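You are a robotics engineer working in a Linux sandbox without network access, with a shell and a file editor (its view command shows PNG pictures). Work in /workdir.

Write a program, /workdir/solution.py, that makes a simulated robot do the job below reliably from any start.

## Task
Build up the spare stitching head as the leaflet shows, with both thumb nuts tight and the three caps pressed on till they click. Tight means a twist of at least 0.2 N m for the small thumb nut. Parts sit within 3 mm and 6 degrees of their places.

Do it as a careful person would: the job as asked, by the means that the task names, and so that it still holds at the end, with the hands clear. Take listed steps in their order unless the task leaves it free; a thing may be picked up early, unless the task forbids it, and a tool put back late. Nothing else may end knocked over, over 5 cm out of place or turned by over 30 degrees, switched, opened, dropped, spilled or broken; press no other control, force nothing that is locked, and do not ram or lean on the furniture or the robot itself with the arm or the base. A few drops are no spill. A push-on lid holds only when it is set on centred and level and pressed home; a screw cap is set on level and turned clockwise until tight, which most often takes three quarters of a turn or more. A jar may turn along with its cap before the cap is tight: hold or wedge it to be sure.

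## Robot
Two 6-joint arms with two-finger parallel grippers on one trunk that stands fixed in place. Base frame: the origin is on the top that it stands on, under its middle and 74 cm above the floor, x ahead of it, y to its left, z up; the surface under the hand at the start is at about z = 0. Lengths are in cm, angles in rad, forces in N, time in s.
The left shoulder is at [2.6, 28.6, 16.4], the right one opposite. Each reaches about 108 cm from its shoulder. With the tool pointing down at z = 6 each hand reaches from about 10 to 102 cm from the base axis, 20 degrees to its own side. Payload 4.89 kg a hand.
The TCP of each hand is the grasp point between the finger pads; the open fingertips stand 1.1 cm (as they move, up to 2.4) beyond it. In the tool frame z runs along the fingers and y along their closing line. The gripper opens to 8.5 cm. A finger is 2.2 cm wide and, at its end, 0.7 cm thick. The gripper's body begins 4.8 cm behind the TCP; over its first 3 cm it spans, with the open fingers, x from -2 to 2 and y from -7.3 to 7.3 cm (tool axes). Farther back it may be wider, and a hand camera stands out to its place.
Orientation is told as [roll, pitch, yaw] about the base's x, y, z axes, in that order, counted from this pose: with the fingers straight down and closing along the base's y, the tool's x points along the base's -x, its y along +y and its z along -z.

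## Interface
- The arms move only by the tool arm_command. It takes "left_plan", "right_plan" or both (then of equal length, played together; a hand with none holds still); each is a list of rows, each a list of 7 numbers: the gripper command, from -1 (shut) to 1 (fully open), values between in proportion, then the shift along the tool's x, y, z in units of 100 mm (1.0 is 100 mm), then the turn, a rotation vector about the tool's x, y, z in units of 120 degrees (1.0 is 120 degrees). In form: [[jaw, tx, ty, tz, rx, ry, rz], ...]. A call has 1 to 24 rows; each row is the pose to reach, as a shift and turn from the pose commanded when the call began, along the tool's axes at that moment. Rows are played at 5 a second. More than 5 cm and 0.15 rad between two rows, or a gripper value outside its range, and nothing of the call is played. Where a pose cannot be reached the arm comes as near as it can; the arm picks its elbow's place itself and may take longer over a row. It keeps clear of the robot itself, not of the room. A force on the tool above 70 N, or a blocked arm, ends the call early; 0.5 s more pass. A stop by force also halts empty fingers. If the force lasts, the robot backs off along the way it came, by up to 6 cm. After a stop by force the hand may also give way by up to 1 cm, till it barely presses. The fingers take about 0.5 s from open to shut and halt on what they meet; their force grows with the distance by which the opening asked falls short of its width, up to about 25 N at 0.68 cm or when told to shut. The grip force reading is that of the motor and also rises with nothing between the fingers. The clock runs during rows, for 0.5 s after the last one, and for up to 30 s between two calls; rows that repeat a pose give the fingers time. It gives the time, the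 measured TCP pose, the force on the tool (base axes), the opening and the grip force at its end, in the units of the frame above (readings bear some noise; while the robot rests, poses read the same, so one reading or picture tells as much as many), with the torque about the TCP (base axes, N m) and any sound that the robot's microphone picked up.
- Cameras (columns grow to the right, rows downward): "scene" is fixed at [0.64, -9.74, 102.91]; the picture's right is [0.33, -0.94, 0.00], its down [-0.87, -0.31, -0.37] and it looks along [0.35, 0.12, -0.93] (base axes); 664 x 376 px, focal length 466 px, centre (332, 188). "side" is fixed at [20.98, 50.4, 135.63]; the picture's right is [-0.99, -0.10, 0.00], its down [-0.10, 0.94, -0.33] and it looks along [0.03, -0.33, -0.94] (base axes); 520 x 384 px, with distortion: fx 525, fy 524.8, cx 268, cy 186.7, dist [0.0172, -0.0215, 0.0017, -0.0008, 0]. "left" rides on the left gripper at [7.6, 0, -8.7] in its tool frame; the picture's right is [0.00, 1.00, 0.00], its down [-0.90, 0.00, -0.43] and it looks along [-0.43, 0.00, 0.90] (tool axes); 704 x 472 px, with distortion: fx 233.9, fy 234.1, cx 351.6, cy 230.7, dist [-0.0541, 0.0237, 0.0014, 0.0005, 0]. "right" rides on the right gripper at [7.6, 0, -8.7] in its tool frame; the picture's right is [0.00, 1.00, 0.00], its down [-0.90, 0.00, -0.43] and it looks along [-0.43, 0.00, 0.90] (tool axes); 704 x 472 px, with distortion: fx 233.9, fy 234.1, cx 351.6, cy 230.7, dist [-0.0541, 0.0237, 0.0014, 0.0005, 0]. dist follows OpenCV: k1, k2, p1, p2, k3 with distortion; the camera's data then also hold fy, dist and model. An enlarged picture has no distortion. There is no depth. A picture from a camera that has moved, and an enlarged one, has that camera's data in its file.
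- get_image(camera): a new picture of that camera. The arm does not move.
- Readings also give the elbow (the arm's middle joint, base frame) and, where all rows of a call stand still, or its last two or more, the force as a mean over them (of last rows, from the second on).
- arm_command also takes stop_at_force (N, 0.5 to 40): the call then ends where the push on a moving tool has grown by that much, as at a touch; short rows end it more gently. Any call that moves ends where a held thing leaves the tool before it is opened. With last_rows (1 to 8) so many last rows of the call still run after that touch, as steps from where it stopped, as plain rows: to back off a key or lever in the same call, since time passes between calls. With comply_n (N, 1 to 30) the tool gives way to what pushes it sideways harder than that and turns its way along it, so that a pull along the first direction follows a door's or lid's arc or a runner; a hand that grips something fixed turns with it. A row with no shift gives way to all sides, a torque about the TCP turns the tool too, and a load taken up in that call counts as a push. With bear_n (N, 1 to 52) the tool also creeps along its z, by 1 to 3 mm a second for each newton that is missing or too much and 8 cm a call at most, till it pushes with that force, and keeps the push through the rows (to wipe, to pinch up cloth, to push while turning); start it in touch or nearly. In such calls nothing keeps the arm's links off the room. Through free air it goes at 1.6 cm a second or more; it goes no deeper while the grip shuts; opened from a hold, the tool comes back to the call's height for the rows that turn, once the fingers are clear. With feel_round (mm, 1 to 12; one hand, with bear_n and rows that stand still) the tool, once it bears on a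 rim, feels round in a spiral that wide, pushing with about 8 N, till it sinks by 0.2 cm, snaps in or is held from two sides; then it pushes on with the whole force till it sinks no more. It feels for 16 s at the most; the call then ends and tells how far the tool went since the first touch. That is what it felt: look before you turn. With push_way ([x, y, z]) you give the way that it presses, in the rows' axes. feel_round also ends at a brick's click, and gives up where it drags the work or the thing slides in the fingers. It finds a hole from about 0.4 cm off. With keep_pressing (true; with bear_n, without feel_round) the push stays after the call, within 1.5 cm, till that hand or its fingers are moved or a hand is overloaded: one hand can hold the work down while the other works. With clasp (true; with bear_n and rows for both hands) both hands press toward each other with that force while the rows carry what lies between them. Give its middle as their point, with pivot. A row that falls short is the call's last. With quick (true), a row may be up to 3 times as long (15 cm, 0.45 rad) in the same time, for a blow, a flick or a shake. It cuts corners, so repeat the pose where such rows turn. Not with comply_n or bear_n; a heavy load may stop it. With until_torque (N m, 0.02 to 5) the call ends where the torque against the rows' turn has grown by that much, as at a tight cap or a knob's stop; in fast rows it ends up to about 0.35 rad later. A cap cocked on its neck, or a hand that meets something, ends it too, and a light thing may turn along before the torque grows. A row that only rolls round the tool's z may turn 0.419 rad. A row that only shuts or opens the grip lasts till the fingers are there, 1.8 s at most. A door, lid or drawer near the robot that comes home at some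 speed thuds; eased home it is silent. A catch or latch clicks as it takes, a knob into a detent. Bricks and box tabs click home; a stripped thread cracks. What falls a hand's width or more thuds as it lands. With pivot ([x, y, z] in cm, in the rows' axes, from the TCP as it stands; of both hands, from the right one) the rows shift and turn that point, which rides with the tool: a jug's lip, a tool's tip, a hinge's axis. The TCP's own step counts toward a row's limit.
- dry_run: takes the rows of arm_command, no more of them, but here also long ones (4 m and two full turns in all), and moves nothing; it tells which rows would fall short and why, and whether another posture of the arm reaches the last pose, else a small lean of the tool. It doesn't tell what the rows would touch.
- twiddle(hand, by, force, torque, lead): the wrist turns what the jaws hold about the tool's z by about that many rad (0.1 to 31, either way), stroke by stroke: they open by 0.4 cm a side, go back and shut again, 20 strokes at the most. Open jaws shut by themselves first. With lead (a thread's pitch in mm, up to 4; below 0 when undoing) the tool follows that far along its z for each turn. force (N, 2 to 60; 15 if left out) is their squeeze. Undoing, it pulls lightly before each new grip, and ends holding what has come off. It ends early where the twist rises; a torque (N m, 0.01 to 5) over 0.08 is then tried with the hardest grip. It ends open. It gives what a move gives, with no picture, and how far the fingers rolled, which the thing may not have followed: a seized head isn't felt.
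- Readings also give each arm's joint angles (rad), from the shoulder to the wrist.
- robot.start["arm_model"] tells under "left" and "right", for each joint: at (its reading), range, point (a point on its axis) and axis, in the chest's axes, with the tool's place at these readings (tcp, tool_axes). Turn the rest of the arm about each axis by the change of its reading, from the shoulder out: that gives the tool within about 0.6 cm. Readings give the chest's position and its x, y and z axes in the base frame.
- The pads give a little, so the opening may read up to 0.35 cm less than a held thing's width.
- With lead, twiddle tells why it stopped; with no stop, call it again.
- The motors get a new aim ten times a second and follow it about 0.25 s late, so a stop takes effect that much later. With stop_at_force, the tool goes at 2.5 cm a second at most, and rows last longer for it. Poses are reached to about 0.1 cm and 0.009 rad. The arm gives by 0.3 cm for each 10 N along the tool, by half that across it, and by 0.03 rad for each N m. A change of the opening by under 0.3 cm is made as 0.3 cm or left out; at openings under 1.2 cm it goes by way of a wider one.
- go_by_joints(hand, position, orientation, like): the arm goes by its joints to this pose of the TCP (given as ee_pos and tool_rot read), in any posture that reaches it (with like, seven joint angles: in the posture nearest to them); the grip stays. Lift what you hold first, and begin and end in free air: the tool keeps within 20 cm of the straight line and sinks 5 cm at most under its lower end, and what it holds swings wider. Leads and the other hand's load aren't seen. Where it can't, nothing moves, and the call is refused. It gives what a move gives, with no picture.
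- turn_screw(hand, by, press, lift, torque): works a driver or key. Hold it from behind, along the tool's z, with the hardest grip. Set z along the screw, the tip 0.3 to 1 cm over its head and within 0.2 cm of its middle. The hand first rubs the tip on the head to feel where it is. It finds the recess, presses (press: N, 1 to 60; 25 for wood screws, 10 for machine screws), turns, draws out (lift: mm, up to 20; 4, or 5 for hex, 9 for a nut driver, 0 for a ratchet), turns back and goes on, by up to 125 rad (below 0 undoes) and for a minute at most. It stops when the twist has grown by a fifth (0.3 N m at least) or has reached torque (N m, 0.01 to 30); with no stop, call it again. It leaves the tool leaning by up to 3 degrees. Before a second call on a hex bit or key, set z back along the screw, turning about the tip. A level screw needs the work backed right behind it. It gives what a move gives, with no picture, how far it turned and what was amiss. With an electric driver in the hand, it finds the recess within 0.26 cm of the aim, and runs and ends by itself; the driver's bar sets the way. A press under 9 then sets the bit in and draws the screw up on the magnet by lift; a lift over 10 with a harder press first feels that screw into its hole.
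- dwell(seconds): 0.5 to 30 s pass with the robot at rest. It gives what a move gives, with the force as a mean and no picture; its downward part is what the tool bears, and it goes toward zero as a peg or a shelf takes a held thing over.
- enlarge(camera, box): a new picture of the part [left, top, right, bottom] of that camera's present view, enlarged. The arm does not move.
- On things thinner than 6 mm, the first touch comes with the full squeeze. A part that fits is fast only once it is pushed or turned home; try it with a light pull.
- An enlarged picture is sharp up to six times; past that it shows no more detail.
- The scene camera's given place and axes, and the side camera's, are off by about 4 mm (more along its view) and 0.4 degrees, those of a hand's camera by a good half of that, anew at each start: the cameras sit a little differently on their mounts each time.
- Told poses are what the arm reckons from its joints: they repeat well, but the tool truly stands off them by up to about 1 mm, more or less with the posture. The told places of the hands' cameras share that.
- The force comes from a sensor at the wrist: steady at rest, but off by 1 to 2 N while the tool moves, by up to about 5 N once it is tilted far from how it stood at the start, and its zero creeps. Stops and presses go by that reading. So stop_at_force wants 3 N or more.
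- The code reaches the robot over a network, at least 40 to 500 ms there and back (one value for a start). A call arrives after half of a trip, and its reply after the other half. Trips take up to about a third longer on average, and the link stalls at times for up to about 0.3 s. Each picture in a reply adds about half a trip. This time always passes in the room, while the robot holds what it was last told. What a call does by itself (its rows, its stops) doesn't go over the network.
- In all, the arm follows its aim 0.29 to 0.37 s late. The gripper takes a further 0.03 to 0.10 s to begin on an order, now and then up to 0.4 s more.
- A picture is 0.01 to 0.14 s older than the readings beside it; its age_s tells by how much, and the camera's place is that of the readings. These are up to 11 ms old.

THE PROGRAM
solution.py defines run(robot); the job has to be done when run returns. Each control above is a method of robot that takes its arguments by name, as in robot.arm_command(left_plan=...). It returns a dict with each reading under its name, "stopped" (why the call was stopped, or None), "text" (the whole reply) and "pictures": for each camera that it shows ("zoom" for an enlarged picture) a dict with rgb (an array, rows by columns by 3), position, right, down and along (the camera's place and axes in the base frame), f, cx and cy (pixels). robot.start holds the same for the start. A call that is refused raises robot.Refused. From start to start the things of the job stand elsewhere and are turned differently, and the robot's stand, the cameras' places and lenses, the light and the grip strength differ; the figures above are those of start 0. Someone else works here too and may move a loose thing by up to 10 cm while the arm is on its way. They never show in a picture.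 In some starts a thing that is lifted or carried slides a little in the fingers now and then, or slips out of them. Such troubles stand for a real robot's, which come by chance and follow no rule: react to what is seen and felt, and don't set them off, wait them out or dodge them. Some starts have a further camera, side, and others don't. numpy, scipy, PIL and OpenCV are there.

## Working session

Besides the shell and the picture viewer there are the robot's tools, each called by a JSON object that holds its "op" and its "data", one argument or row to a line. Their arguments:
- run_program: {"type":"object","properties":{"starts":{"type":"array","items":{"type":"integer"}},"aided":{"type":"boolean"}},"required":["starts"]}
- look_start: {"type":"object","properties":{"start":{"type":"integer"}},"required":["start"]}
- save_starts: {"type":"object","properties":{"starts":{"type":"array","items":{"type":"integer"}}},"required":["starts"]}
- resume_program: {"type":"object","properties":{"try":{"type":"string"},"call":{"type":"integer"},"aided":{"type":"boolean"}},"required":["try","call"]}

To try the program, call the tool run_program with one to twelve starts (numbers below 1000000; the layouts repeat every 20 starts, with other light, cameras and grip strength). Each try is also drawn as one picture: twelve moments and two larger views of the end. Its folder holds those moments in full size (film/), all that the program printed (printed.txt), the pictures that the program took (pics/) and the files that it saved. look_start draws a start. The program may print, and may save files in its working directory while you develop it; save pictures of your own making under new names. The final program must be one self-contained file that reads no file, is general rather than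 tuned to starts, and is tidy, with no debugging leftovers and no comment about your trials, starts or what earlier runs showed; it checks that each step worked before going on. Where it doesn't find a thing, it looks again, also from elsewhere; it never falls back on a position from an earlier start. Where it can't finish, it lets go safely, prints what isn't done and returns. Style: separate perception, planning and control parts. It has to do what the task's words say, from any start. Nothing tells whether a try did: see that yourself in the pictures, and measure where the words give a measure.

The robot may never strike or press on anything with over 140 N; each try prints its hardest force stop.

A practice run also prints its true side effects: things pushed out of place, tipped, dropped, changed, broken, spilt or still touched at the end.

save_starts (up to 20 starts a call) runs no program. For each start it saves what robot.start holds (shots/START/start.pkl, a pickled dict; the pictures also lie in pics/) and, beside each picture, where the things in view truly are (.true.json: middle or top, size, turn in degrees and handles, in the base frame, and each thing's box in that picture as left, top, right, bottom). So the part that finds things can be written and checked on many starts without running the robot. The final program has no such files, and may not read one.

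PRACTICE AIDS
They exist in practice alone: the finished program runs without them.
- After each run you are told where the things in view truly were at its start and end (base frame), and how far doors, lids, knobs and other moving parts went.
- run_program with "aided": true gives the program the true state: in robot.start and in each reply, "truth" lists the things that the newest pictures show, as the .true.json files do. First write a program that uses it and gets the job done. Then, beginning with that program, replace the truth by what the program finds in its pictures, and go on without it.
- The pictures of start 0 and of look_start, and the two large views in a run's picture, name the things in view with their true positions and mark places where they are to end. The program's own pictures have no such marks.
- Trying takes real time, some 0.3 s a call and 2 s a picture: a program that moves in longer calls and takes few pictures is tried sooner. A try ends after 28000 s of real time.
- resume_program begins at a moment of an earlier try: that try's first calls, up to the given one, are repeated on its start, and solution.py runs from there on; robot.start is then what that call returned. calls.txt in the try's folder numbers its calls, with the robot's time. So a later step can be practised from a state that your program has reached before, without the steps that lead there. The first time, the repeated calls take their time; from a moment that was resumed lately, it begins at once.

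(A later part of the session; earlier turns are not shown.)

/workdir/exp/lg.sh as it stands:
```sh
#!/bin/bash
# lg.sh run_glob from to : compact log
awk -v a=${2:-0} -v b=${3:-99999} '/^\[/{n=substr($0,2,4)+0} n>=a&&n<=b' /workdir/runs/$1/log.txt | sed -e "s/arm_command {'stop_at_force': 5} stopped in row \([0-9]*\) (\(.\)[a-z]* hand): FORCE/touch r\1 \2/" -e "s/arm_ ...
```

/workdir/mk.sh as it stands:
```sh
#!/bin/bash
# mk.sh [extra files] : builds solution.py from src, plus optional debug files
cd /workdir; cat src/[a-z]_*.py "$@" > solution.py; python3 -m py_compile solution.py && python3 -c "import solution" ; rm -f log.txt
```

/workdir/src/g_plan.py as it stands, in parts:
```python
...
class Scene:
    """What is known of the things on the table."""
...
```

```bash
cd /workdir; cat > exp/res.py <<'EOF'

_full=run
def run(robot):
    global LEAFLET_STEPS
    robot.start['pictures']={s:robot.get_image(camera=s)['pictures'][s] for s in('left','right')}
    init=Scene.__init__
    done,LEAFLET_STEPS=LEAFLET_STEPS[:NFIT],LEAFLET_STEPS[NFIT:NEND]
    def f(s):
        init(s);s.fitted={st:st.seat for st in done}
    Scene.__init__=f
    _full(robot)
EOF
echo "NFIT,NEND=14,15" > exp/n.py; ./mk.sh exp/dbg.py exp/n.py exp/res.py; grep -n "" runs/021_start203/calls.txt | sed -n 700,712p
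```

```text
700:700 1314.6 s dry_run
701:701 1314.8 s dry_run
702:702 1316.4 s arm_command
703:703 1316.6 s enlarge
704:704 1316.9 s dry_run
705:705 1317.1 s dry_run
706:706 1320.8 s arm_command
707:707 1321.0 s enlarge
708:708 1321.3 s dry_run
709:709 1325.4 s arm_command
710:710 1328.1 s arm_command
711:711 1332.3 s arm_command
712:712 1336.6 s arm_command
```

{"op": "resume_program", "data": {
  "try": "021_start203",
  "call": 707,
  "aided": true
}}

```text
start 203: the program ran to its end; ended at 1796 s after 176 calls; force stops 0; side effects: none; picture: runs/022_start203/film.png
truly, at the start (base frame, cm): stitching head body middle [32.1, 13.0, 5.0], turned -90.0 degrees; black bender bar middle [52.3, 46.1, 1.9], turned 44.0 degrees; blue driver bar middle [40.6, 40.0, 2.7], turned -90.0 degrees; yellow crank arm middle [42.0, 5.6, 2.6], turned -61.0 degrees; bronze drive link middle [27.1, 40.0, 2.3], turned -90.0 degrees; steel feed roller middle [44.3, -4.8, 1.9], turned -70.0 degrees; steel feed roller middle [52.8, -20.1, 1.9], turned -68.0 degrees; white wire roller middle [45.2, 10.7, 1.8], turned 93.0 degrees; white wire roller middle [46.4, -12.0, 1.8], turned -164.0 degrees; white wire roller middle [41.5, -28.4, 1.8], turned 85.0 degrees; green face plate middle [33.6, 40.0, 2.3], turned -90.0 degrees; wire swivel middle [49.2, 28.4, 2.4], turned -135.0 degrees; red crank cap middle [50.8, 11.1, 1.8], turned 40.0 degrees; black roller cap middle [18.4, 26.0, 0.6], turned 3.0 degrees; small thumb nut middle [37.0, -24.2, 1.9], turned 103.0 degrees; black roller cap middle [22.4, -2.2, 1.8], turned 86.0 degrees
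truly, at the end (base frame, cm): stitching head body middle [32.1, 13.0, 5.0], turned -90.0 degrees; black bender bar middle [32.1, 22.0, 4.9], turned 90.0 degrees; blue driver bar middle [32.2, 22.0, 6.1], turned -90.0 degrees; yellow crank arm middle [32.8, 12.3, 6.6], turned -90.0 degrees; bronze drive link middle [33.0, 15.1, 6.8], turned -74.0 degrees; steel feed roller middle [33.9, 7.0, 5.5], turned -100.0 degrees; steel feed roller middle [30.4, 7.0, 5.5], turned -38.0 degrees; white wire roller middle [31.3, 0.8, 5.1], turned 124.0 degrees; white wire roller middle [33.0, 2.8, 5.1], turned -134.0 degrees; white wire roller middle [33.0, -1.2, 5.1], turned -171.0 degrees; green face plate middle [32.1, 24.0, 6.9], turned -180.0 degrees; wire swivel middle [49.2, 28.4, 2.4], turned -135.0 degrees; red crank cap middle [33.8, 12.3, 7.9], turned 39.0 degrees; black roller cap middle [30.4, 7.0, 6.9], turned -35.0 degrees; small thumb nut middle [36.1, 24.0, 8.0], turned 138.0 degrees; black roller cap middle [33.9, 7.0, 6.9], turned 117.0 degrees
[174] the stitching head is built up
```

{"op": "resume_program", "data": {
  "try": "021_start215",
  "call": 637,
  "aided": true
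}}

```text
start 215: the program ran to its end; ended at 1513 s after 124 calls; force stops 0; side effects: none; picture: runs/023_start215/film.png
truly, at the start (base frame, cm): stitching head body middle [32.1, 13.0, 5.0], turned -90.0 degrees; black bender bar middle [48.8, 38.4, 1.9], turned 89.0 degrees; blue driver bar middle [37.4, 48.3, 2.7], turned 172.0 degrees; yellow crank arm middle [41.4, 24.9, 2.6], turned -54.0 degrees; bronze drive link middle [27.1, 40.0, 2.3], turned -90.0 degrees; steel feed roller middle [46.7, -0.7, 1.9], turned -44.0 degrees; steel feed roller middle [44.1, -21.6, 1.9], turned 79.0 degrees; white wire roller middle [40.7, -0.5, 1.8], turned -48.0 degrees; white wire roller middle [48.8, -22.8, 1.8], turned -163.0 degrees; white wire roller middle [51.8, -19.1, 1.8], turned 145.0 degrees; green face plate middle [33.6, 40.0, 2.3], turned -90.0 degrees; wire swivel middle [43.7, 14.7, 2.4], turned -11.0 degrees; red crank cap middle [51.8, 14.7, 1.8], turned 37.0 degrees; black roller cap middle [23.9, -23.9, 1.8], turned -112.0 degrees; small thumb nut middle [42.7, -13.9, 1.9], turned 48.0 degrees; black roller cap middle [16.0, 4.7, 0.6], turned 46.0 degrees
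truly, at the end (base frame, cm): stitching head body middle [32.1, 13.0, 5.0], turned -90.0 degrees; black bender bar middle [32.1, 22.0, 4.9], turned 90.0 degrees; blue driver bar middle [32.0, 22.0, 6.1], turned -90.0 degrees; yellow crank arm middle [32.8, 12.3, 6.6], turned -90.0 degrees; bronze drive link middle [32.9, 15.1, 6.8], turned -72.0 degrees; steel feed roller middle [33.9, 7.0, 5.5], turned -59.0 degrees; steel feed roller middle [30.4, 7.0, 5.5], turned 110.0 degrees; white wire roller middle [31.2, 0.8, 5.1], turned 12.0 degrees; white wire roller middle [33.0, -1.2, 5.1], turned -166.0 degrees; white wire roller middle [33.0, 2.8, 5.1], turned 175.0 degrees; green face plate middle [32.1, 24.0, 6.9], turned -180.0 degrees; wire swivel middle [43.7, 14.7, 2.4], turned -11.0 degrees; red crank cap middle [33.8, 12.3, 7.9], turned 106.0 degrees; black roller cap middle [30.4, 7.0, 7.0], turned -76.0 degrees; small thumb nut middle [36.1, 24.0, 8.0], turned 63.0 degrees; black roller cap middle [33.9, 7.0, 7.0], turned 75.0 degrees
[122] the stitching head is built up
```

```bash
cd /workdir; W=200 exp/lg.sh 022_start203 30 200 | grep -v "dry "; echo; W=200 exp/lg.sh 023_start215 30 200 | grep -v "dry " | grep -v measure_
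```

```text
[ 42] calibrate 0.84 [32.09 12.95 1.2 ] [ 0.03 -0.03 0.04] [ 0.17 -0.1 -0.03]
[ 59] calibrate 0.9 [32.1 13.08 1.2 ] [-0.1 0.07 -0.22] [-0.05 0.06 -0.14]
[ 59] survey body [32.1 13.08 1.2 ] -90 leaf [(array([54.45, 11.09]), array([-19.14, 23.16]))] 
swivel's holder 46.5,14.0 0.73 t0; thumb nut 32.9,-21.4 0.88 t179; wire swivel 49.1,28.5 0.90 t180
[ 73] locate thumb nut [ 32.86 -21.55 1.95] moved [-0.04 -0.15 0.06] tilt 180 score 0.7
[ 81] picked left gap 4.0 cost -1.65 lean 0 op 2.55 F 41.0 held [0.01 0. 1.75]
[ 86] touch r4 l
[ 88] put down [44.4 -5.49] [-0. -0. -1.]
[ 96] locate thumb nut [44.36 -5.54 1.82] moved [-0.04 -0.03 -0.08] tilt 180 score 0.72
[ 104] picked left gap 4.0 cost -0.1 lean 56 op 2.55 F 40.7 held [-0.72 0. 2.12]
[ 111] put down [42.59 -5.51] [-0. -1. 0.]
[ 119] locate thumb nut [44.28 -5.77 2.51] moved [-0.11 -0.23 0.02] tilt 91 score 0.7
[ 127] picked left gap 4.0 cost -1.63 lean 34 op 2.52 F 41.1 held [0.21 0. 2.19]
[ 134] put down [ 26.17 -10.6 ] [0. 0. 1.]
[ 142] locate thumb nut [27.61 -9.72 1.93] moved [-0.01 0. 0.03] tilt 0 score 0.88
[ 150] picked left gap 4.0 cost -1.65 lean 0 op 2.52 F 41.0 held [-0.01 -0. 2.11]
[ 154] measure_hold [-0.01 -0.05 0.07] [0. 0. 0.] 0.94
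[ 155] measure_body [ 0.01 -0.12 -0. ] 0.84
[ 157] touch r16 l
[ 157] inserted [0.03 0.04 0.62]
[ 158] twiddle {: 16, 'force': 15, 'torque': 0.3, 'lead': 1.0} fingers rolled: 16.005 | strokes: 7
[ 159] twiddle {: 16, 'force': 15, 'torque': 0.3, 'lead': 1.0} fingers rolled: 16.005 | strokes: 7
[ 160] twiddle {: 16, 'force': 15, 'torque': 0.3, 'lead': 1.0} fingers rolled: 5.847 | strokes: 5 | stopped: the twist at the wrist rose to the torque asked for
[ 170] inspect thumb nut [ 0. -0. 0.04] 0.1 0.89 1691
[ 170] >> fitted the thumb nut
[ 174] >> the stitching head is built up

[ 42] calibrate 0.85 [32.06 12.94 1.2 ] [ 0.14 0. -0.13] [0.09 0.05 0.03]
[ 59] calibrate 0.88 [32.04 13.03 1.2 ] [ 0.13 -0.03 0.2 ] [-0.09 0. -0.21]
[ 59] survey body [32.04 13.03 1.2 ] -90 leaf [(array([54.83, 13.39]), array([-15.14, 27.01]))] 
swivel's holder 46.5,13.9 0.71 t1; thumb nut 54.3,-10.8 0.86 t28; wire swivel 43.6,14.6 0.97 t179
[ 67] locate thumb nut [ 54.16 -10.88 0.94] moved [-0.11 -0.06 0.56] tilt 31 score 0.84
[ 75] picked right gap 4.0 cost -1.1 lean 17 op 2.56 F 38.0 held [-0.01 0. 2.51]
[ 80] touch r3 r
[ 82] put down [43.78 -7.77] [0. 0. 1.]
[ 90] locate thumb nut [44.45 -7.53 1.87] moved [ 0.05 0.05 -0.03] tilt 0 score 0.9
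[ 98] picked right gap 4.0 cost -1.65 lean 0 op 2.56 F 37.7 held [0. 0. 2.1]
[ 105] touch r17 r
[ 105] inserted [ 0. -0. 0.56]
[ 106] twiddle {: 16, 'force': 15, 'torque': 0.3, 'lead': 1.0} fingers rolled: 16.005 | strokes: 7
[ 107] twiddle {: 16, 'force': 15, 'torque': 0.3, 'lead': 1.0} fingers rolled: 16.005 | strokes: 7
[ 108] twiddle {: 16, 'force': 15, 'torque': 0.3, 'lead': 1.0} fingers rolled: 6.056 | strokes: 5 | stopped: the twist at the wrist rose to the torque asked for
[ 118] inspect thumb nut [-0. 0.01 0.03] 0.1 0.81 1576
[ 118] >> fitted the thumb nut
[ 122] >> the stitching head is built up
```

```bash
cd /workdir; ./mk.sh exp/dbg.py
```

```text
(no output)
```

{"op": "run_program", "data": {
  "starts": [315,303,300,314,301,316,309,311,307,313,304,310],
  "aided": true
}}

```text
start 315: the program ran to its end; ended at 1357 s after 687 calls; force stops 0; side effects: none; picture: runs/024_start315/film.png
truly, at the start (base frame, cm): stitching head body middle [32.1, 13.0, 5.0], turned -90.0 degrees; black bender bar middle [48.8, 38.4, 1.9], turned 89.0 degrees; blue driver bar middle [37.4, 48.3, 2.7], turned 172.0 degrees; yellow crank arm middle [41.4, 24.9, 2.6], turned -54.0 degrees; bronze drive link middle [27.1, 40.0, 2.3], turned -90.0 degrees; steel feed roller middle [46.7, -0.7, 1.9], turned -44.0 degrees; steel feed roller middle [44.1, -21.6, 1.9], turned 79.0 degrees; white wire roller middle [40.7, -0.5, 1.8], turned -48.0 degrees; white wire roller middle [48.8, -22.8, 1.8], turned -163.0 degrees; white wire roller middle [51.8, -19.1, 1.8], turned 145.0 degrees; green face plate middle [33.6, 40.0, 2.3], turned -90.0 degrees; wire swivel middle [43.7, 14.7, 2.4], turned -11.0 degrees; red crank cap middle [51.8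, 14.7, 1.8], turned 37.0 degrees; black roller cap middle [23.9, -23.9, 1.8], turned -112.0 degrees; small thumb nut middle [42.7, -13.9, 1.9], turned 48.0 degrees; black roller cap middle [16.0, 4.7, 0.6], turned 46.0 degrees
truly, at the end (base frame, cm): stitching head body middle [32.1, 13.0, 5.0], turned -90.0 degrees; black bender bar middle [32.1, 22.0, 4.9], turned 90.0 degrees; blue driver bar middle [32.1, 22.0, 6.1], turned -90.0 degrees; yellow crank arm middle [32.8, 12.3, 6.6], turned -90.0 degrees; bronze drive link middle [32.9, 15.1, 6.8], turned -72.0 degrees; steel feed roller middle [33.9, 7.0, 5.5], turned -29.0 degrees; steel feed roller middle [30.4, 7.0, 5.5], turned 80.0 degrees; white wire roller middle [31.2, 0.8, 5.1], turned 12.0 degrees; white wire roller middle [33.0, -1.2, 5.1], turned 152.0 degrees; white wire roller middle [33.0, 2.8, 5.1], turned 176.0 degrees; green face plate middle [32.1, 24.0, 6.9], turned -180.0 degrees; wire swivel middle [32.1, 23.9, 7.7], turned -10.0 degrees; red crank cap middle [33.8, 12.3, 7.9], turned 67.0 degrees; black roller cap middle [30.4, 7.0, 6.9], turned -81.0 degrees; small thumb nut middle [36.1, 24.0, 8.0], turned 61.0 degrees; black roller cap middle [33.9, 7.0, 6.9], turned 30.0 degrees
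[687] the stitching head is built up

start 303: the program did not end by itself; ended at 147 s after 71 calls; force stops 0; side effects: none; picture: runs/024_start303/film.png
truly, at the start (base frame, cm): stitching head body middle [32.1, 13.0, 5.0], turned -90.0 degrees; black bender bar middle [52.3, 46.1, 1.9], turned 44.0 degrees; blue driver bar middle [40.6, 40.0, 2.7], turned -90.0 degrees; yellow crank arm middle [42.0, 5.6, 2.6], turned -61.0 degrees; bronze drive link middle [27.1, 40.0, 2.3], turned -90.0 degrees; steel feed roller middle [44.3, -4.8, 1.9], turned -70.0 degrees; steel feed roller middle [52.8, -20.1, 1.9], turned -68.0 degrees; white wire roller middle [45.2, 10.7, 1.8], turned 93.0 degrees; white wire roller middle [46.4, -12.0, 1.8], turned -164.0 degrees; white wire roller middle [41.5, -28.4, 1.8], turned 85.0 degrees; green face plate middle [33.6, 40.0, 2.3], turned -90.0 degrees; wire swivel middle [49.2, 28.4, 2.4], turned -135.0 degrees; red crank cap middle [50.8, 11.1, 1.8], turned 40.0 degrees; black roller cap middle [18.4, 26.0, 0.6], turned 3.0 degrees; small thumb nut middle [37.0, -24.2, 1.9], turned 103.0 degrees; black roller cap middle [22.4, -2.2, 1.8], turned 86.0 degrees
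truly, at the end (base frame, cm): stitching head body middle [32.1, 13.0, 5.0], turned -90.0 degrees; black bender bar middle [52.3, 46.1, 1.9], turned 44.0 degrees; blue driver bar middle [40.6, 40.0, 2.7], turned -90.0 degrees; yellow crank arm middle [42.0, 5.6, 2.6], turned -61.0 degrees; bronze drive link middle [27.1, 40.0, 2.3], turned -90.0 degrees; steel feed roller middle [44.3, -4.8, 1.9], turned -70.0 degrees; steel feed roller middle [52.8, -20.1, 1.9], turned -68.0 degrees; white wire roller middle [45.2, 10.7, 1.8], turned 93.0 degrees; white wire roller middle [46.4, -12.0, 1.8], turned -164.0 degrees; white wire roller middle [41.5, -28.4, 1.8], turned 85.0 degrees; green face plate middle [33.6, 40.0, 2.3], turned -90.0 degrees; wire swivel middle [49.2, 28.4, 2.4], turned -135.0 degrees; red crank cap middle [50.8, 11.1, 1.8], turned 40.0 degrees; black roller cap middle [18.4, 26.0, 0.6], turned 3.0 degrees; small thumb nut middle [37.0, -24.2, 1.9], turned 103.0 degrees; black roller cap middle [22.4, -2.2, 1.8], turned 86.0 degrees

start 300: the program ran to its end; ended at 1867 s after 852 calls; force stops 0; side effects: none; picture: runs/024_start300/film.png
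truly, at the start (base frame, cm): stitching head body middle [27.1, 8.0, 5.0], turned -90.0 degrees; black bender bar middle [44.9, 39.7, 1.9], turned 35.0 degrees; blue driver bar middle [34.6, 35.7, 2.7], turned -109.0 degrees; yellow crank arm middle [45.9, 12.2, 2.6], turned 175.0 degrees; bronze drive link middle [22.1, 35.0, 2.3], turned -90.0 degrees; steel feed roller middle [42.5, -6.0, 1.9], turned 149.0 degrees; steel feed roller middle [48.8, -22.5, 1.6], turned 61.0 degrees; white wire roller middle [47.1, 4.8, 1.8], turned -89.0 degrees; white wire roller middle [49.9, -26.2, 0.8], turned -88.0 degrees; white wire roller middle [26.7, -24.2, 1.8], turned -164.0 degrees; green face plate middle [28.6, 35.0, 2.3], turned -90.0 degrees; wire swivel middle [46.3, 17.3, 2.4], turned -154.0 degrees; red crank cap middle [36.1, -2.7, 1.8], turned -164.0 degrees; black roller cap middle [15.1, -26.5, 0.6], turned 105.0 degrees; small thumb nut middle [42.0, -29.3, 1.9], turned -180.0 degrees; black roller cap middle [20.7, -10.4, 1.8], turned -167.0 degrees
truly, at the end (base frame, cm): stitching head body middle [27.1, 8.0, 5.0], turned -90.0 degrees; black bender bar middle [27.1, 17.0, 4.9], turned -90.0 degrees; blue driver bar middle [27.1, 16.9, 6.1], turned -90.0 degrees; yellow crank arm middle [27.8, 7.3, 6.6], turned -91.0 degrees; bronze drive link middle [27.9, 10.0, 6.8], turned -72.0 degrees; steel feed roller middle [28.9, 2.0, 5.5], turned 164.0 degrees; steel feed roller middle [25.3, 2.0, 5.5], turned 98.0 degrees; white wire roller middle [28.0, -2.2, 5.1], turned -179.0 degrees; white wire roller middle [28.1, -6.2, 5.1], turned 177.0 degrees; white wire roller middle [26.2, -4.2, 5.1], turned -149.0 degrees; green face plate middle [27.2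, 19.0, 6.9], turned -180.0 degrees; wire swivel middle [27.1, 19.0, 7.7], turned -155.0 degrees; red crank cap middle [28.8, 7.3, 7.9], turned -164.0 degrees; black roller cap middle [25.4, 2.0, 6.9], turned 60.0 degrees; small thumb nut middle [23.1, 19.0, 8.0], turned -132.0 degrees; black roller cap middle [28.9, 2.0, 6.9], turned -167.0 degrees
[303] the fingers met something on the way to the wire roller; looking again
[641] the right hand did not get there: stopped in row 7 (right hand): the held thing left the tool; the commanded pose is now the measured one; looking aga
[791] the right hand did not get there: stopped in row 6 (right hand): the held thing left the tool; the commanded pose is now the measured one; looking aga
[852] the stitching head is built up

start 314: the program ran to its end; ended at 1367 s after 708 calls; force stops 0; side effects: none; picture: runs/024_start314/film.png
truly, at the start (base frame, cm): stitching head body middle [32.1, 13.0, 5.0], turned -90.0 degrees; black bender bar middle [53.9, 39.9, 1.8], turned -158.0 degrees; blue driver bar middle [43.8, 49.2, 2.7], turned -91.0 degrees; yellow crank arm middle [40.8, -7.0, 2.6], turned -14.0 degrees; bronze drive link middle [27.1, 40.0, 2.3], turned -90.0 degrees; steel feed roller middle [44.7, -0.1, 1.9], turned 98.0 degrees; steel feed roller middle [33.2, -10.8, 1.9], turned 155.0 degrees; white wire roller middle [40.7, 10.5, 1.8], turned -14.0 degrees; white wire roller middle [44.0, -22.7, 1.8], turned -32.0 degrees; white wire roller middle [37.0, -16.6, 1.8], turned -172.0 degrees; green face plate middle [33.6, 40.0, 2.3], turned -90.0 degrees; wire swivel middle [40.2, 27.6, 2.4], turned -177.0 degrees; red crank cap middle [45.4, -5.1, 1.8], turned -8.0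 degrees; black roller cap middle [30.2, -22.5, 1.8], turned 75.0 degrees; small thumb nut middle [37.2, -22.8, 1.9], turned -112.0 degrees; black roller cap middle [22.5, -8.9, 1.8], turned 20.0 degrees
truly, at the end (base frame, cm): stitching head body middle [32.1, 13.0, 5.0], turned -90.0 degrees; black bender bar middle [32.1, 22.0, 4.9], turned 90.0 degrees; blue driver bar middle [32.0, 22.0, 6.1], turned -90.0 degrees; yellow crank arm middle [32.8, 12.3, 6.6], turned -90.0 degrees; bronze drive link middle [32.9, 15.1, 6.8], turned -72.0 degrees; steel feed roller middle [33.9, 7.0, 5.5], turned 84.0 degrees; steel feed roller middle [30.4, 7.0, 5.5], turned -176.0 degrees; white wire roller middle [31.2, 0.8, 5.1], turned 1.0 degrees; white wire roller middle [33.0, -1.2, 5.1], turned -32.0 degrees; white wire roller middle [33.0, 2.8, 5.1], turned 132.0 degrees; green face plate middle [32.1, 24.0, 6.9], turned -180.0 degrees; wire swivel middle [32.0, 24.0, 7.7], turned 171.0 degrees; red crank cap middle [33.8, 12.3, 7.9], turned -8.0 degrees; black roller cap middle [30.4, 7.0, 6.9], turned 106.0 degrees; small thumb nut middle [36.1, 24.0, 8.0], turned -84.0 degrees; black roller cap middle [33.9, 7.0, 6.9], turned 49.0 degrees
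[266] the fingers did not close on the wire roller; looking again
[708] the stitching head is built up

start 301: the program ran to its end; ended at 1086 s after 634 calls; force stops 0; side effects: none; picture: runs/024_start301/film.png
truly, at the start (base frame, cm): stitching head body middle [32.1, 13.0, 5.0], turned -90.0 degrees; black bender bar middle [51.1, 43.0, 1.9], turned 177.0 degrees; blue driver bar middle [39.9, 46.4, 2.7], turned 78.0 degrees; yellow crank arm middle [41.6, 10.3, 2.6], turned 1.0 degrees; bronze drive link middle [27.1, 40.0, 2.3], turned -90.0 degrees; steel feed roller middle [48.7, -5.0, 1.9], turned 69.0 degrees; steel feed roller middle [37.7, -19.3, 1.9], turned -87.0 degrees; white wire roller middle [48.8, 2.4, 1.8], turned -25.0 degrees; white wire roller middle [48.8, -9.6, 1.8], turned -1.0 degrees; white wire roller middle [52.5, -13.7, 1.8], turned -129.0 degrees; green face plate middle [33.6, 40.0, 2.3], turned -90.0 degrees; wire swivel middle [50.3, 32.7, 2.4], turned 120.0 degrees; red crank cap middle [40.1, -4.8, 1.8], turned 147.0 degrees; black roller cap middle [13.5, 8.5, 0.6], turned -158.0 degrees; small thumb nut middle [33.7, -6.3, 1.9], turned 39.0 degrees; black roller cap middle [17.2, 9.0, 0.6], turned 129.0 degrees
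truly, at the end (base frame, cm): stitching head body middle [32.1, 13.0, 5.0], turned -90.0 degrees; black bender bar middle [32.1, 22.0, 4.9], turned 90.0 degrees; blue driver bar middle [32.1, 22.0, 6.1], turned -90.0 degrees; yellow crank arm middle [32.9, 12.3, 6.6], turned -90.0 degrees; bronze drive link middle [33.0, 15.1, 6.8], turned -73.0 degrees; steel feed roller middle [48.7, -5.0, 1.9], turned 69.0 degrees; steel feed roller middle [37.7, -19.3, 1.9], turned -87.0 degrees; white wire roller middle [31.2, 0.8, 5.1], turned -10.0 degrees; white wire roller middle [33.0, 2.8, 5.1], turned 13.0 degrees; white wire roller middle [52.5, -13.7, 1.8], turned -129.0 degrees; green face plate middle [33.6, 40.0, 2.3], turned -90.0 degrees; wire swivel middle [50.3, 32.7, 2.4], turned 120.0 degrees; red crank cap middle [40.1, -4.8, 1.8], turned 147.0 degrees; black roller cap middle [13.5, 8.5, 0.6], turned -158.0 degrees; small thumb nut middle [33.7, -6.3, 1.9], turned 39.0 degrees; black roller cap middle [17.2, 9.0, 0.6], turned 129.0 degrees
[284] the wire roller is not where it was seen; looking again
[308] the head's body was not found; looking again
[331] the head's body was not found; looking again
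[354] the head's body was not found; looking again
[377] the head's body was not found; looking again
[400] the head's body was not found; looking again
[423] the head's body was not found; looking again
[446] the head's body was not found; looking again
[469] the head's body was not found; looking again
[492] the head's body was not found; looking again
[515] the head's body was not found; looking again
[538] the head's body was not found; looking again
[561] the head's body was not found; looking again
[584] the head's body was not found; looking again
[607] the head's body was not found; looking again
[630] the head's body was not found; looking again
[634] not done: wire roller, feed roller, feed roller, roller cap, roller cap, crank cap, face plate, thumb nut, thumb nut, wire swivel

start 316: the program ran to its end; ended at 1706 s after 803 calls; force stops 0; side effects: none; picture: runs/024_start316/film.png
truly, at the start (base frame, cm): stitching head body middle [27.1, 8.0, 5.0], turned -90.0 degrees; black bender bar middle [49.4, 37.0, 1.4], turned -88.0 degrees; blue driver bar middle [39.3, 41.7, 2.7], turned -44.0 degrees; yellow crank arm middle [42.7, 0.0, 2.6], turned 51.0 degrees; bronze drive link middle [22.1, 35.0, 2.3], turned -90.0 degrees; steel feed roller middle [41.4, -6.4, 1.9], turned -2.0 degrees; steel feed roller middle [37.0, -22.4, 1.9], turned 33.0 degrees; white wire roller middle [38.4, -2.1, 1.8], turned 162.0 degrees; white wire roller middle [43.4, -16.6, 1.8], turned -124.0 degrees; white wire roller middle [49.7, -23.0, 0.8], turned -88.0 degrees; green face plate middle [28.6, 35.0, 2.3], turned -90.0 degrees; wire swivel middle [37.8, 4.4, 2.4], turned -107.0 degrees; red crank cap middle [44.8, 25.7, 1.8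], turned -113.0 degrees; black roller cap middle [14.9, -8.2, 0.6], turned -55.0 degrees; small thumb nut middle [34.1, -29.8, 1.9], turned -111.0 degrees; black roller cap middle [13.4, -4.7, 0.6], turned -39.0 degrees
truly, at the end (base frame, cm): stitching head body middle [27.1, 8.0, 5.0], turned -90.0 degrees; black bender bar middle [27.1, 17.0, 4.9], turned -90.0 degrees; blue driver bar middle [27.1, 17.0, 6.1], turned -90.0 degrees; yellow crank arm middle [27.8, 7.3, 6.6], turned -90.0 degrees; bronze drive link middle [27.9, 10.1, 6.8], turned -72.0 degrees; steel feed roller middle [28.8, 2.0, 5.5], turned 13.0 degrees; steel feed roller middle [25.3, 2.0, 5.5], turned 32.0 degrees; white wire roller middle [26.2, -4.2, 5.1], turned -137.0 degrees; white wire roller middle [28.0, -2.2, 5.1], turned -94.0 degrees; white wire roller middle [28.0, -6.2, 5.1], turned 91.0 degrees; green face plate middle [27.1, 19.0, 6.9], turned 180.0 degrees; wire swivel middle [27.1, 19.0, 7.7], turned -93.0 degrees; red crank cap middle [28.8, 7.3, 7.9], turned -160.0 degrees; black roller cap middle [25.4, 2.0, 6.9], turned -100.0 degrees; small thumb nut middle [31.1, 19.0, 8.0], turned -66.0 degrees; black roller cap middle [28.9, 2.0, 6.9], turned 158.0 degrees
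[77] the fingers met something on the way to the bender bar; looking again
[803] the stitching head is built up

start 309: the program ran to its end; ended at 1463 s after 765 calls; force stops 0; side effects: none; picture: runs/024_start309/film.png
truly, at the start (base frame, cm): stitching head body middle [32.1, 3.0, 5.0], turned -90.0 degrees; black bender bar middle [54.1, 32.2, 1.6], turned 69.0 degrees; blue driver bar middle [41.4, 39.8, 2.7], turned -68.0 degrees; yellow crank arm middle [41.2, -4.2, 2.6], turned -76.0 degrees; bronze drive link middle [27.1, 30.0, 2.3], turned -90.0 degrees; steel feed roller middle [45.3, -14.0, 1.9], turned -108.0 degrees; steel feed roller middle [51.0, -35.4, 1.9], turned 52.0 degrees; white wire roller middle [50.7, -10.9, 1.8], turned 11.0 degrees; white wire roller middle [42.6, -30.4, 1.8], turned 154.0 degrees; white wire roller middle [31.5, -34.2, 1.8], turned -36.0 degrees; green face plate middle [33.6, 30.0, 2.3], turned -90.0 degrees; wire swivel middle [50.5, 16.3, 2.4], turned -150.0 degrees; red crank cap middle [51.1, -14.1, 1.8], turned -115.0 degrees; black roller cap middle [22.1, -5.6, 1.8], turned 121.0 degrees; small thumb nut middle [33.7, -19.4, 1.9], turned 134.0 degrees; black roller cap middle [4.8, -10.8, 0.6], turned -77.0 degrees
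truly, at the end (base frame, cm): stitching head body middle [32.1, 3.0, 5.0], turned -90.0 degrees; black bender bar middle [32.1, 12.0, 4.9], turned 90.0 degrees; blue driver bar middle [32.1, 12.0, 6.1], turned -90.0 degrees; yellow crank arm middle [32.8, 2.3, 6.6], turned -90.0 degrees; bronze drive link middle [32.9, 5.1, 6.8], turned -73.0 degrees; steel feed roller middle [33.8, -3.0, 5.5], turned -108.0 degrees; steel feed roller middle [30.4, -2.9, 5.5], turned 82.0 degrees; white wire roller middle [31.2, -9.2, 5.1], turned 41.0 degrees; white wire roller middle [33.0, -7.2, 5.1], turned -176.0 degrees; white wire roller middle [33.1, -11.2, 5.1], turned -22.0 degrees; green face plate middle [32.1, 14.0, 6.9], turned -180.0 degrees; wire swivel middle [32.0, 14.0, 7.7], turned -150.0 degrees; red crank cap middle [33.8, 2.3, 7.9], turned -116.0 degrees; black roller cap middle [33.9, -3.0, 6.9], turned 123.0 degrees; small thumb nut middle [36.1, 14.0, 8.0], turned 160.0 degrees; black roller cap middle [30.4, -3.0, 6.9], turned -47.0 degrees
[156] the left hand did not get there: stopped in row 6 (left hand): the held thing left the tool; the commanded pose is now the measured one; looking again
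[630] the fingers did not close on the thumb nut; looking again
[765] the stitching head is built up

start 311: the program ran to its end; ended at 1472 s after 965 calls; force stops 0; side effects: none; picture: runs/024_start311/film.png
truly, at the start (base frame, cm): stitching head body middle [27.1, 3.0, 5.0], turned -90.0 degrees; black bender bar middle [44.6, 39.3, 1.9], turned -154.0 degrees; blue driver bar middle [35.6, 30.0, 2.7], turned -90.0 degrees; yellow crank arm middle [36.8, 20.6, 2.6], turned -165.0 degrees; bronze drive link middle [22.1, 30.0, 2.3], turned -90.0 degrees; steel feed roller middle [36.7, -12.7, 1.9], turned 5.0 degrees; steel feed roller middle [48.7, -24.9, 1.6], turned 120.0 degrees; white wire roller middle [45.8, 6.9, 1.8], turned 33.0 degrees; white wire roller middle [47.6, -33.0, 1.8], turned 95.0 degrees; white wire roller middle [36.1, -32.3, 1.8], turned 25.0 degrees; green face plate middle [28.6, 30.0, 2.3], turned -90.0 degrees; wire swivel middle [41.7, -12.4, 2.4], turned 35.0 degrees; red crank cap middle [46.8, -1.3, 1.8], turned -133.0 degrees; black roller cap middle [15.0, -29.9, 0.6], turned 77.0 degrees; small thumb nut middle [34.3, -25.7, 1.9], turned -58.0 degrees; black roller cap middle [21.9, -23.8, 1.8], turned -117.0 degrees
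truly, at the end (base frame, cm): stitching head body middle [27.1, 3.0, 5.0], turned -90.0 degrees; black bender bar middle [27.1, 12.0, 4.9], turned 90.0 degrees; blue driver bar middle [27.1, 12.0, 6.1], turned -90.0 degrees; yellow crank arm middle [27.8, 2.3, 6.6], turned -90.0 degrees; bronze drive link middle [27.9, 5.0, 6.8], turned -74.0 degrees; steel feed roller middle [28.8, -3.1, 5.5], turned 5.0 degrees; steel feed roller middle [25.3, -3.1, 5.5], turned 59.0 degrees; white wire roller middle [28.0, -7.2, 5.1], turned 33.0 degrees; white wire roller middle [28.0, -11.2, 5.1], turned 95.0 degrees; white wire roller middle [26.2, -9.2, 5.1], turned 114.0 degrees; green face plate middle [28.6, 30.0, 2.3], turned -90.0 degrees; wire swivel middle [41.7, -12.4, 2.4], turned 35.0 degrees; red crank cap middle [46.8, -1.3, 1.8], turned -133.0 degrees; black roller cap middle [15.0, -29.9, 0.6], turned 77.0 degrees; small thumb nut middle [34.3, -25.7, 1.9], turned -58.0 degrees; black roller cap middle [28.9, -3.0, 6.9], turned -102.0 degrees
[291] the fingers did not close on the wire roller; looking again
[543] neither hand can get at the roller cap; looking again
[636] neither hand can get at the roller cap; looking again
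[730] neither hand can get at the roller cap; looking again
[822] neither hand can get at the roller cap; looking again
[918] neither hand can get at the roller cap; looking again
[965] not done: roller cap, crank cap, face plate, thumb nut, thumb nut, wire swivel

start 307: the program ran to its end; ended at 1317 s after 692 calls; force stops 0; side effects: none; picture: runs/024_start307/film.png
truly, at the start (base frame, cm): stitching head body middle [32.1, 3.0, 5.0], turned -90.0 degrees; black bender bar middle [44.1, 26.8, 1.9], turned -4.0 degrees; blue driver bar middle [42.5, 36.9, 2.7], turned -84.0 degrees; yellow crank arm middle [43.2, -12.7, 2.6], turned 67.0 degrees; bronze drive link middle [27.1, 30.0, 2.3], turned -90.0 degrees; steel feed roller middle [49.0, -8.1, 1.9], turned -170.0 degrees; steel feed roller middle [34.5, -24.5, 1.9], turned 174.0 degrees; white wire roller middle [44.8, -2.7, 1.8], turned -37.0 degrees; white wire roller middle [40.4, -28.3, 1.8], turned 21.0 degrees; white wire roller middle [44.8, -33.5, 1.8], turned -172.0 degrees; green face plate middle [33.6, 30.0, 2.3], turned -90.0 degrees; wire swivel middle [44.4, 19.2, 2.4], turned -162.0 degrees; red crank cap middle [52.2, -18.5, 1.8], turned 170.0 degrees; small thumb nut middle [44.1, -23.9, 1.9], turned 145.0 degrees; black roller cap middle [19.8, -20.2, 0.8], turned -90.0 degrees; small thumb nut middle [51.5, -35.4, 1.9], turned -27.0 degrees
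truly, at the end (base frame, cm): stitching head body middle [32.1, 3.0, 5.0], turned -90.0 degrees; black bender bar middle [32.1, 12.0, 4.9], turned 90.0 degrees; blue driver bar middle [32.1, 12.1, 6.1], turned -90.0 degrees; yellow crank arm middle [32.8, 2.3, 6.6], turned -89.0 degrees; bronze drive link middle [32.9, 5.2, 6.8], turned -72.0 degrees; steel feed roller middle [33.8, -3.0, 5.5], turned -154.0 degrees; steel feed roller middle [30.4, -3.0, 5.5], turned 175.0 degrees; white wire roller middle [31.2, -9.2, 5.1], turned -67.0 degrees; white wire roller middle [33.0, -7.2, 5.1], turned 51.0 degrees; white wire roller middle [33.0, -11.2, 5.1], turned 158.0 degrees; green face plate middle [32.0, 14.0, 6.9], turned 180.0 degrees; wire swivel middle [32.0, 14.0, 7.7], turned -161.0 degrees; red crank cap middle [33.8, 2.3, 7.9], turned 162.0 degrees; black roller cap middle [30.4, -3.0, 6.9], turned 113.0 degrees; small thumb nut middle [36.1, 14.0, 8.0], turned 148.0 degrees; black roller cap middle [33.9, -3.0, 6.9], turned -164.0 degrees
[692] the stitching head is built up

start 313: the program ran to its end; ended at 1595 s after 822 calls; force stops 0; side effects: none; picture: runs/024_start313/film.png
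truly, at the start (base frame, cm): stitching head body middle [32.1, 13.0, 5.0], turned -90.0 degrees; black bender bar middle [50.1, 43.6, 1.9], turned 87.0 degrees; blue driver bar middle [40.6, 40.0, 2.7], turned -90.0 degrees; yellow crank arm middle [49.1, 18.7, 2.6], turned 65.0 degrees; bronze drive link middle [27.1, 40.0, 2.3], turned -90.0 degrees; steel feed roller middle [46.0, -1.0, 1.9], turned -65.0 degrees; steel feed roller middle [51.4, -14.9, 1.9], turned 30.0 degrees; white wire roller middle [39.6, -8.0, 1.8], turned -90.0 degrees; white wire roller middle [48.9, -23.4, 1.8], turned -119.0 degrees; white wire roller middle [36.7, -10.0, 1.8], turned -5.0 degrees; green face plate middle [33.6, 40.0, 2.3], turned -90.0 degrees; wire swivel middle [43.8, 24.9, 2.4], turned -160.0 degrees; red crank cap middle [43.5, 14.6, 1.8], turned 116.0 degrees; black roller cap middle [19.2, -8.7, 0.6], turned 1.0 degrees; small thumb nut middle [33.0, -13.6, 1.9], turned -90.0 degrees; black roller cap middle [17.9, 5.4, 0.6], turned -6.0 degrees
truly, at the end (base frame, cm): stitching head body middle [32.1, 13.0, 5.0], turned -90.0 degrees; black bender bar middle [32.1, 22.0, 4.9], turned 90.0 degrees; blue driver bar middle [32.1, 22.0, 6.1], turned -90.0 degrees; yellow crank arm middle [32.8, 12.3, 6.6], turned -90.0 degrees; bronze drive link middle [32.9, 15.1, 6.8], turned -73.0 degrees; steel feed roller middle [33.9, 7.0, 5.5], turned -50.0 degrees; steel feed roller middle [30.4, 7.0, 5.5], turned 30.0 degrees; white wire roller middle [33.0, 2.8, 5.1], turned -75.0 degrees; white wire roller middle [33.0, -1.3, 5.1], turned -168.0 degrees; white wire roller middle [31.2, 0.7, 5.1], turned -35.0 degrees; green face plate middle [32.2, 24.0, 6.9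], turned -180.0 degrees; wire swivel middle [32.2, 23.9, 7.7], turned -175.0 degrees; red crank cap middle [33.8, 12.2, 7.9], turned 86.0 degrees; black roller cap middle [30.3, 7.0, 6.9], turned -149.0 degrees; small thumb nut middle [36.1, 24.0, 8.0], turned -72.0 degrees; black roller cap middle [33.8, 7.0, 6.9], turned 141.0 degrees
[301] the fingers did not close on the wire roller; looking again
[324] the head's body was not found; looking again
[822] the stitching head is built up

start 304: the program ran to its end; ended at 1368 s after 661 calls; force stops 0; side effects: none; picture: runs/024_start304/film.png
truly, at the start (base frame, cm): stitching head body middle [26.6, 9.3, 5.0], turned 92.0 degrees; black bender bar middle [44.6, 30.5, 1.9], turned 94.0 degrees; blue driver bar middle [30.7, 44.9, 2.7], turned 165.0 degrees; yellow crank arm middle [36.0, 8.8, 2.6], turned -92.0 degrees; bronze drive link middle [22.1, 35.0, 2.3], turned -90.0 degrees; steel feed roller middle [38.0, -8.6, 1.9], turned 113.0 degrees; steel feed roller middle [44.9, -27.1, 1.9], turned 31.0 degrees; white wire roller middle [35.4, -3.3, 1.8], turned 126.0 degrees; white wire roller middle [39.6, -31.7, 1.8], turned -173.0 degrees; white wire roller middle [27.3, -11.4, 1.8], turned -92.0 degrees; green face plate middle [28.6, 35.0, 2.3], turned -90.0 degrees; wire swivel middle [35.6, 15.8, 2.4], turned 34.0 degrees; red crank cap middle [39.4, -2.8, 1.8], turned -176.0 degrees; black roller cap middle [17.5, -30.2, 1.8], turned -79.0 degrees; small thumb nut middle [47.9, -18.6, 1.9], turned -119.0 degrees; black roller cap middle [22.8, -9.9, 1.8], turned -93.0 degrees
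truly, at the end (base frame, cm): stitching head body middle [26.7, 9.3, 5.0], turned 92.0 degrees; black bender bar middle [27.0, 0.3, 4.9], turned 92.0 degrees; blue driver bar middle [27.0, 0.2, 6.1], turned 92.0 degrees; yellow crank arm middle [25.9, 9.9, 6.6], turned 93.0 degrees; bronze drive link middle [25.9, 7.1, 6.8], turned -71.0 degrees; steel feed roller middle [24.7, 15.3, 5.5], turned 129.0 degrees; steel feed roller middle [28.2, 15.3, 5.5], turned 48.0 degrees; white wire roller middle [27.2, 21.6, 5.1], turned -158.0 degrees; white wire roller middle [25.3, 23.5, 5.1], turned -65.0 degrees; white wire roller middle [25.4, 19.5, 5.1], turned -84.0 degrees; green face plate middle [27.0, -1.7, 6.9], turned -178.0 degrees; wire swivel middle [27.0, -1.6, 7.7], turned 36.0 degrees; red crank cap middle [25.0, 9.9, 7.9], turned -172.0 degrees; black roller cap middle [28.2, 15.4, 6.9], turned -31.0 degrees; small thumb nut middle [31.0, -1.6, 8.0], turned -107.0 degrees; black roller cap middle [24.7, 15.2, 6.9], turned -77.0 degrees
[661] the stitching head is built up

start 310: the program ran to its end; ended at 1132 s after 653 calls; force stops 0; side effects: none; picture: runs/024_start310/film.png
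truly, at the start (base frame, cm): stitching head body middle [27.1, 13.0, 5.0], turned -90.0 degrees; black bender bar middle [43.7, 40.0, 1.9], turned -94.0 degrees; blue driver bar middle [35.3, 49.1, 2.7], turned 20.0 degrees; yellow crank arm middle [38.7, 9.6, 2.6], turned 138.0 degrees; bronze drive link middle [22.1, 40.0, 2.3], turned -90.0 degrees; steel feed roller middle [46.0, -8.6, 1.9], turned -176.0 degrees; steel feed roller middle [49.4, -19.0, 1.4], turned -88.0 degrees; white wire roller middle [46.3, 13.9, 1.8], turned -61.0 degrees; white wire roller middle [36.6, -22.5, 1.8], turned -104.0 degrees; white wire roller middle [28.7, -17.2, 1.8], turned 35.0 degrees; green face plate middle [28.6, 40.0, 2.3], turned -90.0 degrees; wire swivel middle [38.3, -0.8, 2.4], turned 151.0 degrees; red crank cap middle [45.6, 30.1, 1.8], turned 150.0 degrees; black roller cap middle [10.9, 9.6, 0.6], turned 113.0 degrees; small thumb nut middle [34.3, -14.2, 1.9], turned -97.0 degrees; black roller cap middle [12.9, -18.8, 0.6], turned 53.0 degrees
truly, at the end (base frame, cm): stitching head body middle [27.1, 13.0, 5.0], turned -90.0 degrees; black bender bar middle [27.1, 22.0, 4.9], turned 90.0 degrees; blue driver bar middle [27.0, 21.9, 6.1], turned -90.0 degrees; yellow crank arm middle [27.9, 12.3, 6.6], turned -90.0 degrees; bronze drive link middle [21.8, 40.0, 2.3], turned -91.0 degrees; steel feed roller middle [46.0, -8.6, 1.9], turned -176.0 degrees; steel feed roller middle [49.4, -19.0, 1.4], turned -88.0 degrees; white wire roller middle [46.3, 13.9, 1.8], turned -61.0 degrees; white wire roller middle [36.6, -22.5, 1.8], turned -104.0 degrees; white wire roller middle [28.7, -17.2, 1.8], turned 35.0 degrees; green face plate middle [28.6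, 40.0, 2.3], turned -90.0 degrees; wire swivel middle [38.3, -0.8, 2.4], turned 151.0 degrees; red crank cap middle [45.6, 30.1, 1.8], turned 150.0 degrees; black roller cap middle [10.9, 9.6, 0.6], turned 113.0 degrees; small thumb nut middle [34.3, -14.2, 1.9], turned -97.0 degrees; black roller cap middle [12.9, -18.8, 0.6], turned 53.0 degrees
[210] the right hand did not get there: stopped in row 7 (right hand): the held thing left the tool; the commanded pose is now the measured one; looking aga
[302] neither hand can get at the drive link; looking again
[386] neither hand can get at the drive link; looking again
[473] neither hand can get at the drive link; looking again
[560] neither hand can get at the drive link; looking again
[647] neither hand can get at the drive link; looking again
[653] not done: drive link, wire roller, wire roller, wire roller, feed roller, feed roller, roller cap, roller cap, crank cap, face plate, thumb nut, thumb
```

```bash
cd /workdir; tail -3 runs/024_start303/log.txt | cut -c1-300; cat runs/024_start303/printed.txt | tail; tail -2 runs/024_start303/calls.txt; free -m; echo; W=260 exp/lg.sh 024_start301 1 335 | grep -E "setting|calibrate|locate wire|>>|survey"; echo; W=260 exp/lg.sh 024_start313 1 350 | grep -E "setting|>> the"
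```

```text
[  57]    calibrate 0.79 [32.03 12.99  1.2 ] [-0.   -0.04 -0.33] [ 0.13 -0.25  0.2 ]
[  57] survey body [32.03 12.99  1.2 ] -90 leaf [(array([54.15, 11.42]), array([-19.02,  22.83]))] 
bender bar 52.3,46.1 0.83 t2; crank arm 42.0,5.6 0.96 t1; crank cap 50.8,11.2 0.96 t3; drive link 27.0,40.1 0.93 t3; driver bar 40.5,40.0 0.95 t7; face plate 33.6,40.1 0.86 t2; feed roller 44.1,-4.9 0.82 t0; feed roller 52.8,-20.2 0.78 t2; roller cap 18.4,26.0 0.93 t1; roller cap 22.3,-2.2 0.91 t4; 
70 146.8 s arm_command
71 146.9 s enlarge
               total        used        free      shared  buff/cache   available
Mem:            3984         327        3701          13         159        3656
Swap:              0           0           0

[ 27] setting [36.9 12.87] [32.02 12.96 1.2 ] 0.82
[ 40] calibrate 0.86 [32.18 13. 1.2 ] [ 0.16 0.36 -0.01] [0.1 0.14 0.08]
[ 57] calibrate 0.83 [32.03 13.05 1.2 ] [ 0.24 0.02 -0.3 ] [ 0.01 -0.13 -0.15]
[ 57] survey body [32.03 13.05 1.2 ] -90 leaf [(array([54.84, 4.92]), array([-11.02, 30.68]))] 
[ 96] >> fitted the bender bar
[ 130] >> fitted the crank arm
[ 164] >> fitted the driver bar
[ 203] >> fitted the drive link
[ 211] locate wire roller [48.74 2.46 1.86] moved [-0.15 0.05 0.06] tilt 0 score 0.8
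[ 242] >> fitted the wire roller
[ 250] locate wire roller [48.75 -9.55 1.84] moved [-0.14 0.03 0.04] tilt 0 score 0.92
[ 276] >> fitted the wire roller
[ 284] locate wire roller [26.99 28.53 6.37] moved [-0.81 0.56 1.44] tilt 86 score 0.14
[ 284] >> the wire roller is not where it was seen; looking again
[ 308] >> the head's body was not found; looking again
[ 331] >> the head's body was not found; looking again

[ 27] setting [37.05 13.02] [32.1 12.83 1.2 ] 0.84
[ 301] >> the fingers did not close on the wire roller; looking again
[ 324] >> the head's body was not found; looking again
[ 347] setting [37.12 12.8 ] [32.09 12.83 1.2 ] 0.8
```

```bash
cd /workdir; W=240 exp/lg.sh 024_start311 470 545 | awk '/dry/{n++; if(n>3) next} {print}' | grep -v measure_; echo; W=240 exp/lg.sh 024_start310 195 303 | awk '/dry/{n++; if(n>3) next} {print}' | grep -v measure_
```

```text
[ 470] touch r11 l
[ 471] arm_command {'bear_n': 25} heard: snap
[ 472] pressed 25 [28.9 -2.87 10.02] True
[ 481] inspect roller cap [0.07 0. 0.1 ] 1.0 0.58 920
[ 481] >> fitted the roller cap
[ 489] locate roller cap [ 15.05 -29.87 0.67] moved [0.3 0.11 0.07] tilt 0 score 0.67
[ 490] dry left hand would fall short: row 10 (row 10: the arm would meet the robot's body; short by 2.5 cm and 0.0 rad; no clear posture reaches the last pose f
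[ 491] dry left hand would fall short: row 22 (row 22: the arm would meet the robot's body; short by 2.5 cm and 0.0 rad; no clear posture reaches the last pose f
[ 492] dry left hand would fall short: row 21 (row 21: the arm would meet the robot's body; short by 2.5 cm and 0.0 rad; no clear posture reaches the last pose f
[ 495] arm_command {} the right upper arm leant on something, up to 11 N
[ 543] locate roller cap [ 14.88 -29.97 0.64] moved [-0.17 -0.1 -0.03] tilt 0 score 0.65
[ 543] >> neither hand can get at the roller cap; looking again

[ 202] locate drive link [22.04 39.99 2.26] moved [0.06 0.02 0.66] tilt 0 score 0.81
[ 210] arm_command {} stopped in row 7 (right hand): the held thing left the tool
[ 210] >> the right hand did not get there: stopped in row 7 (right hand): the held thing left the tool; the commanded pose is now the measured one; looking again
[ 234] setting [32.1 12.95] [27.02 12.96 1.2 ] 0.4
[ 234] survey body [27.02 12.96 1.2 ] -90 leaf [(array([49.35, 7.16]), array([-15.21, 27.39]))] 
crank cap 45.6,30.1 0.97 t1; drive link 21.7,40.1 0.96 t3; face plate 28.6,40.1 0.89 t3; feed roller 45.9,-8.7 0.80 t1; feed roller 49.5,-18.8 0.80 t25; roller cap 11.0,9.7 0.97 t2; roller cap 12.8,-18.9 0.95 t2; swivel's holder 41.7,14.1 0
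[ 246] locate drive link [21.69 40.03 2.23] moved [ 0. -0.07 0.64] tilt 0 score 0.81
[ 247] dry right hand would fall short: row 5 (row 5: the arm would meet the robot's body; short by 0.4 cm and 0.0 rad; no clear posture reaches the last pose fr
[ 248] dry right hand would fall short: row 22 (row 22: the arm would meet the robot's body; short by 0.4 cm and 0.0 rad; no clear posture reaches the last pose 
[ 254] dry left hand would fall short: row 13, 14 (row 13: the arm would meet the robot's body; short by 3.7 cm and 0.0 rad; no clear posture reaches the last po
[ 302] locate drive link [21.83 39.95 2.22] moved [ 0.14 -0.08 -0.01] tilt 2 score 0.8
[ 302] >> neither hand can get at the drive link; looking again
```

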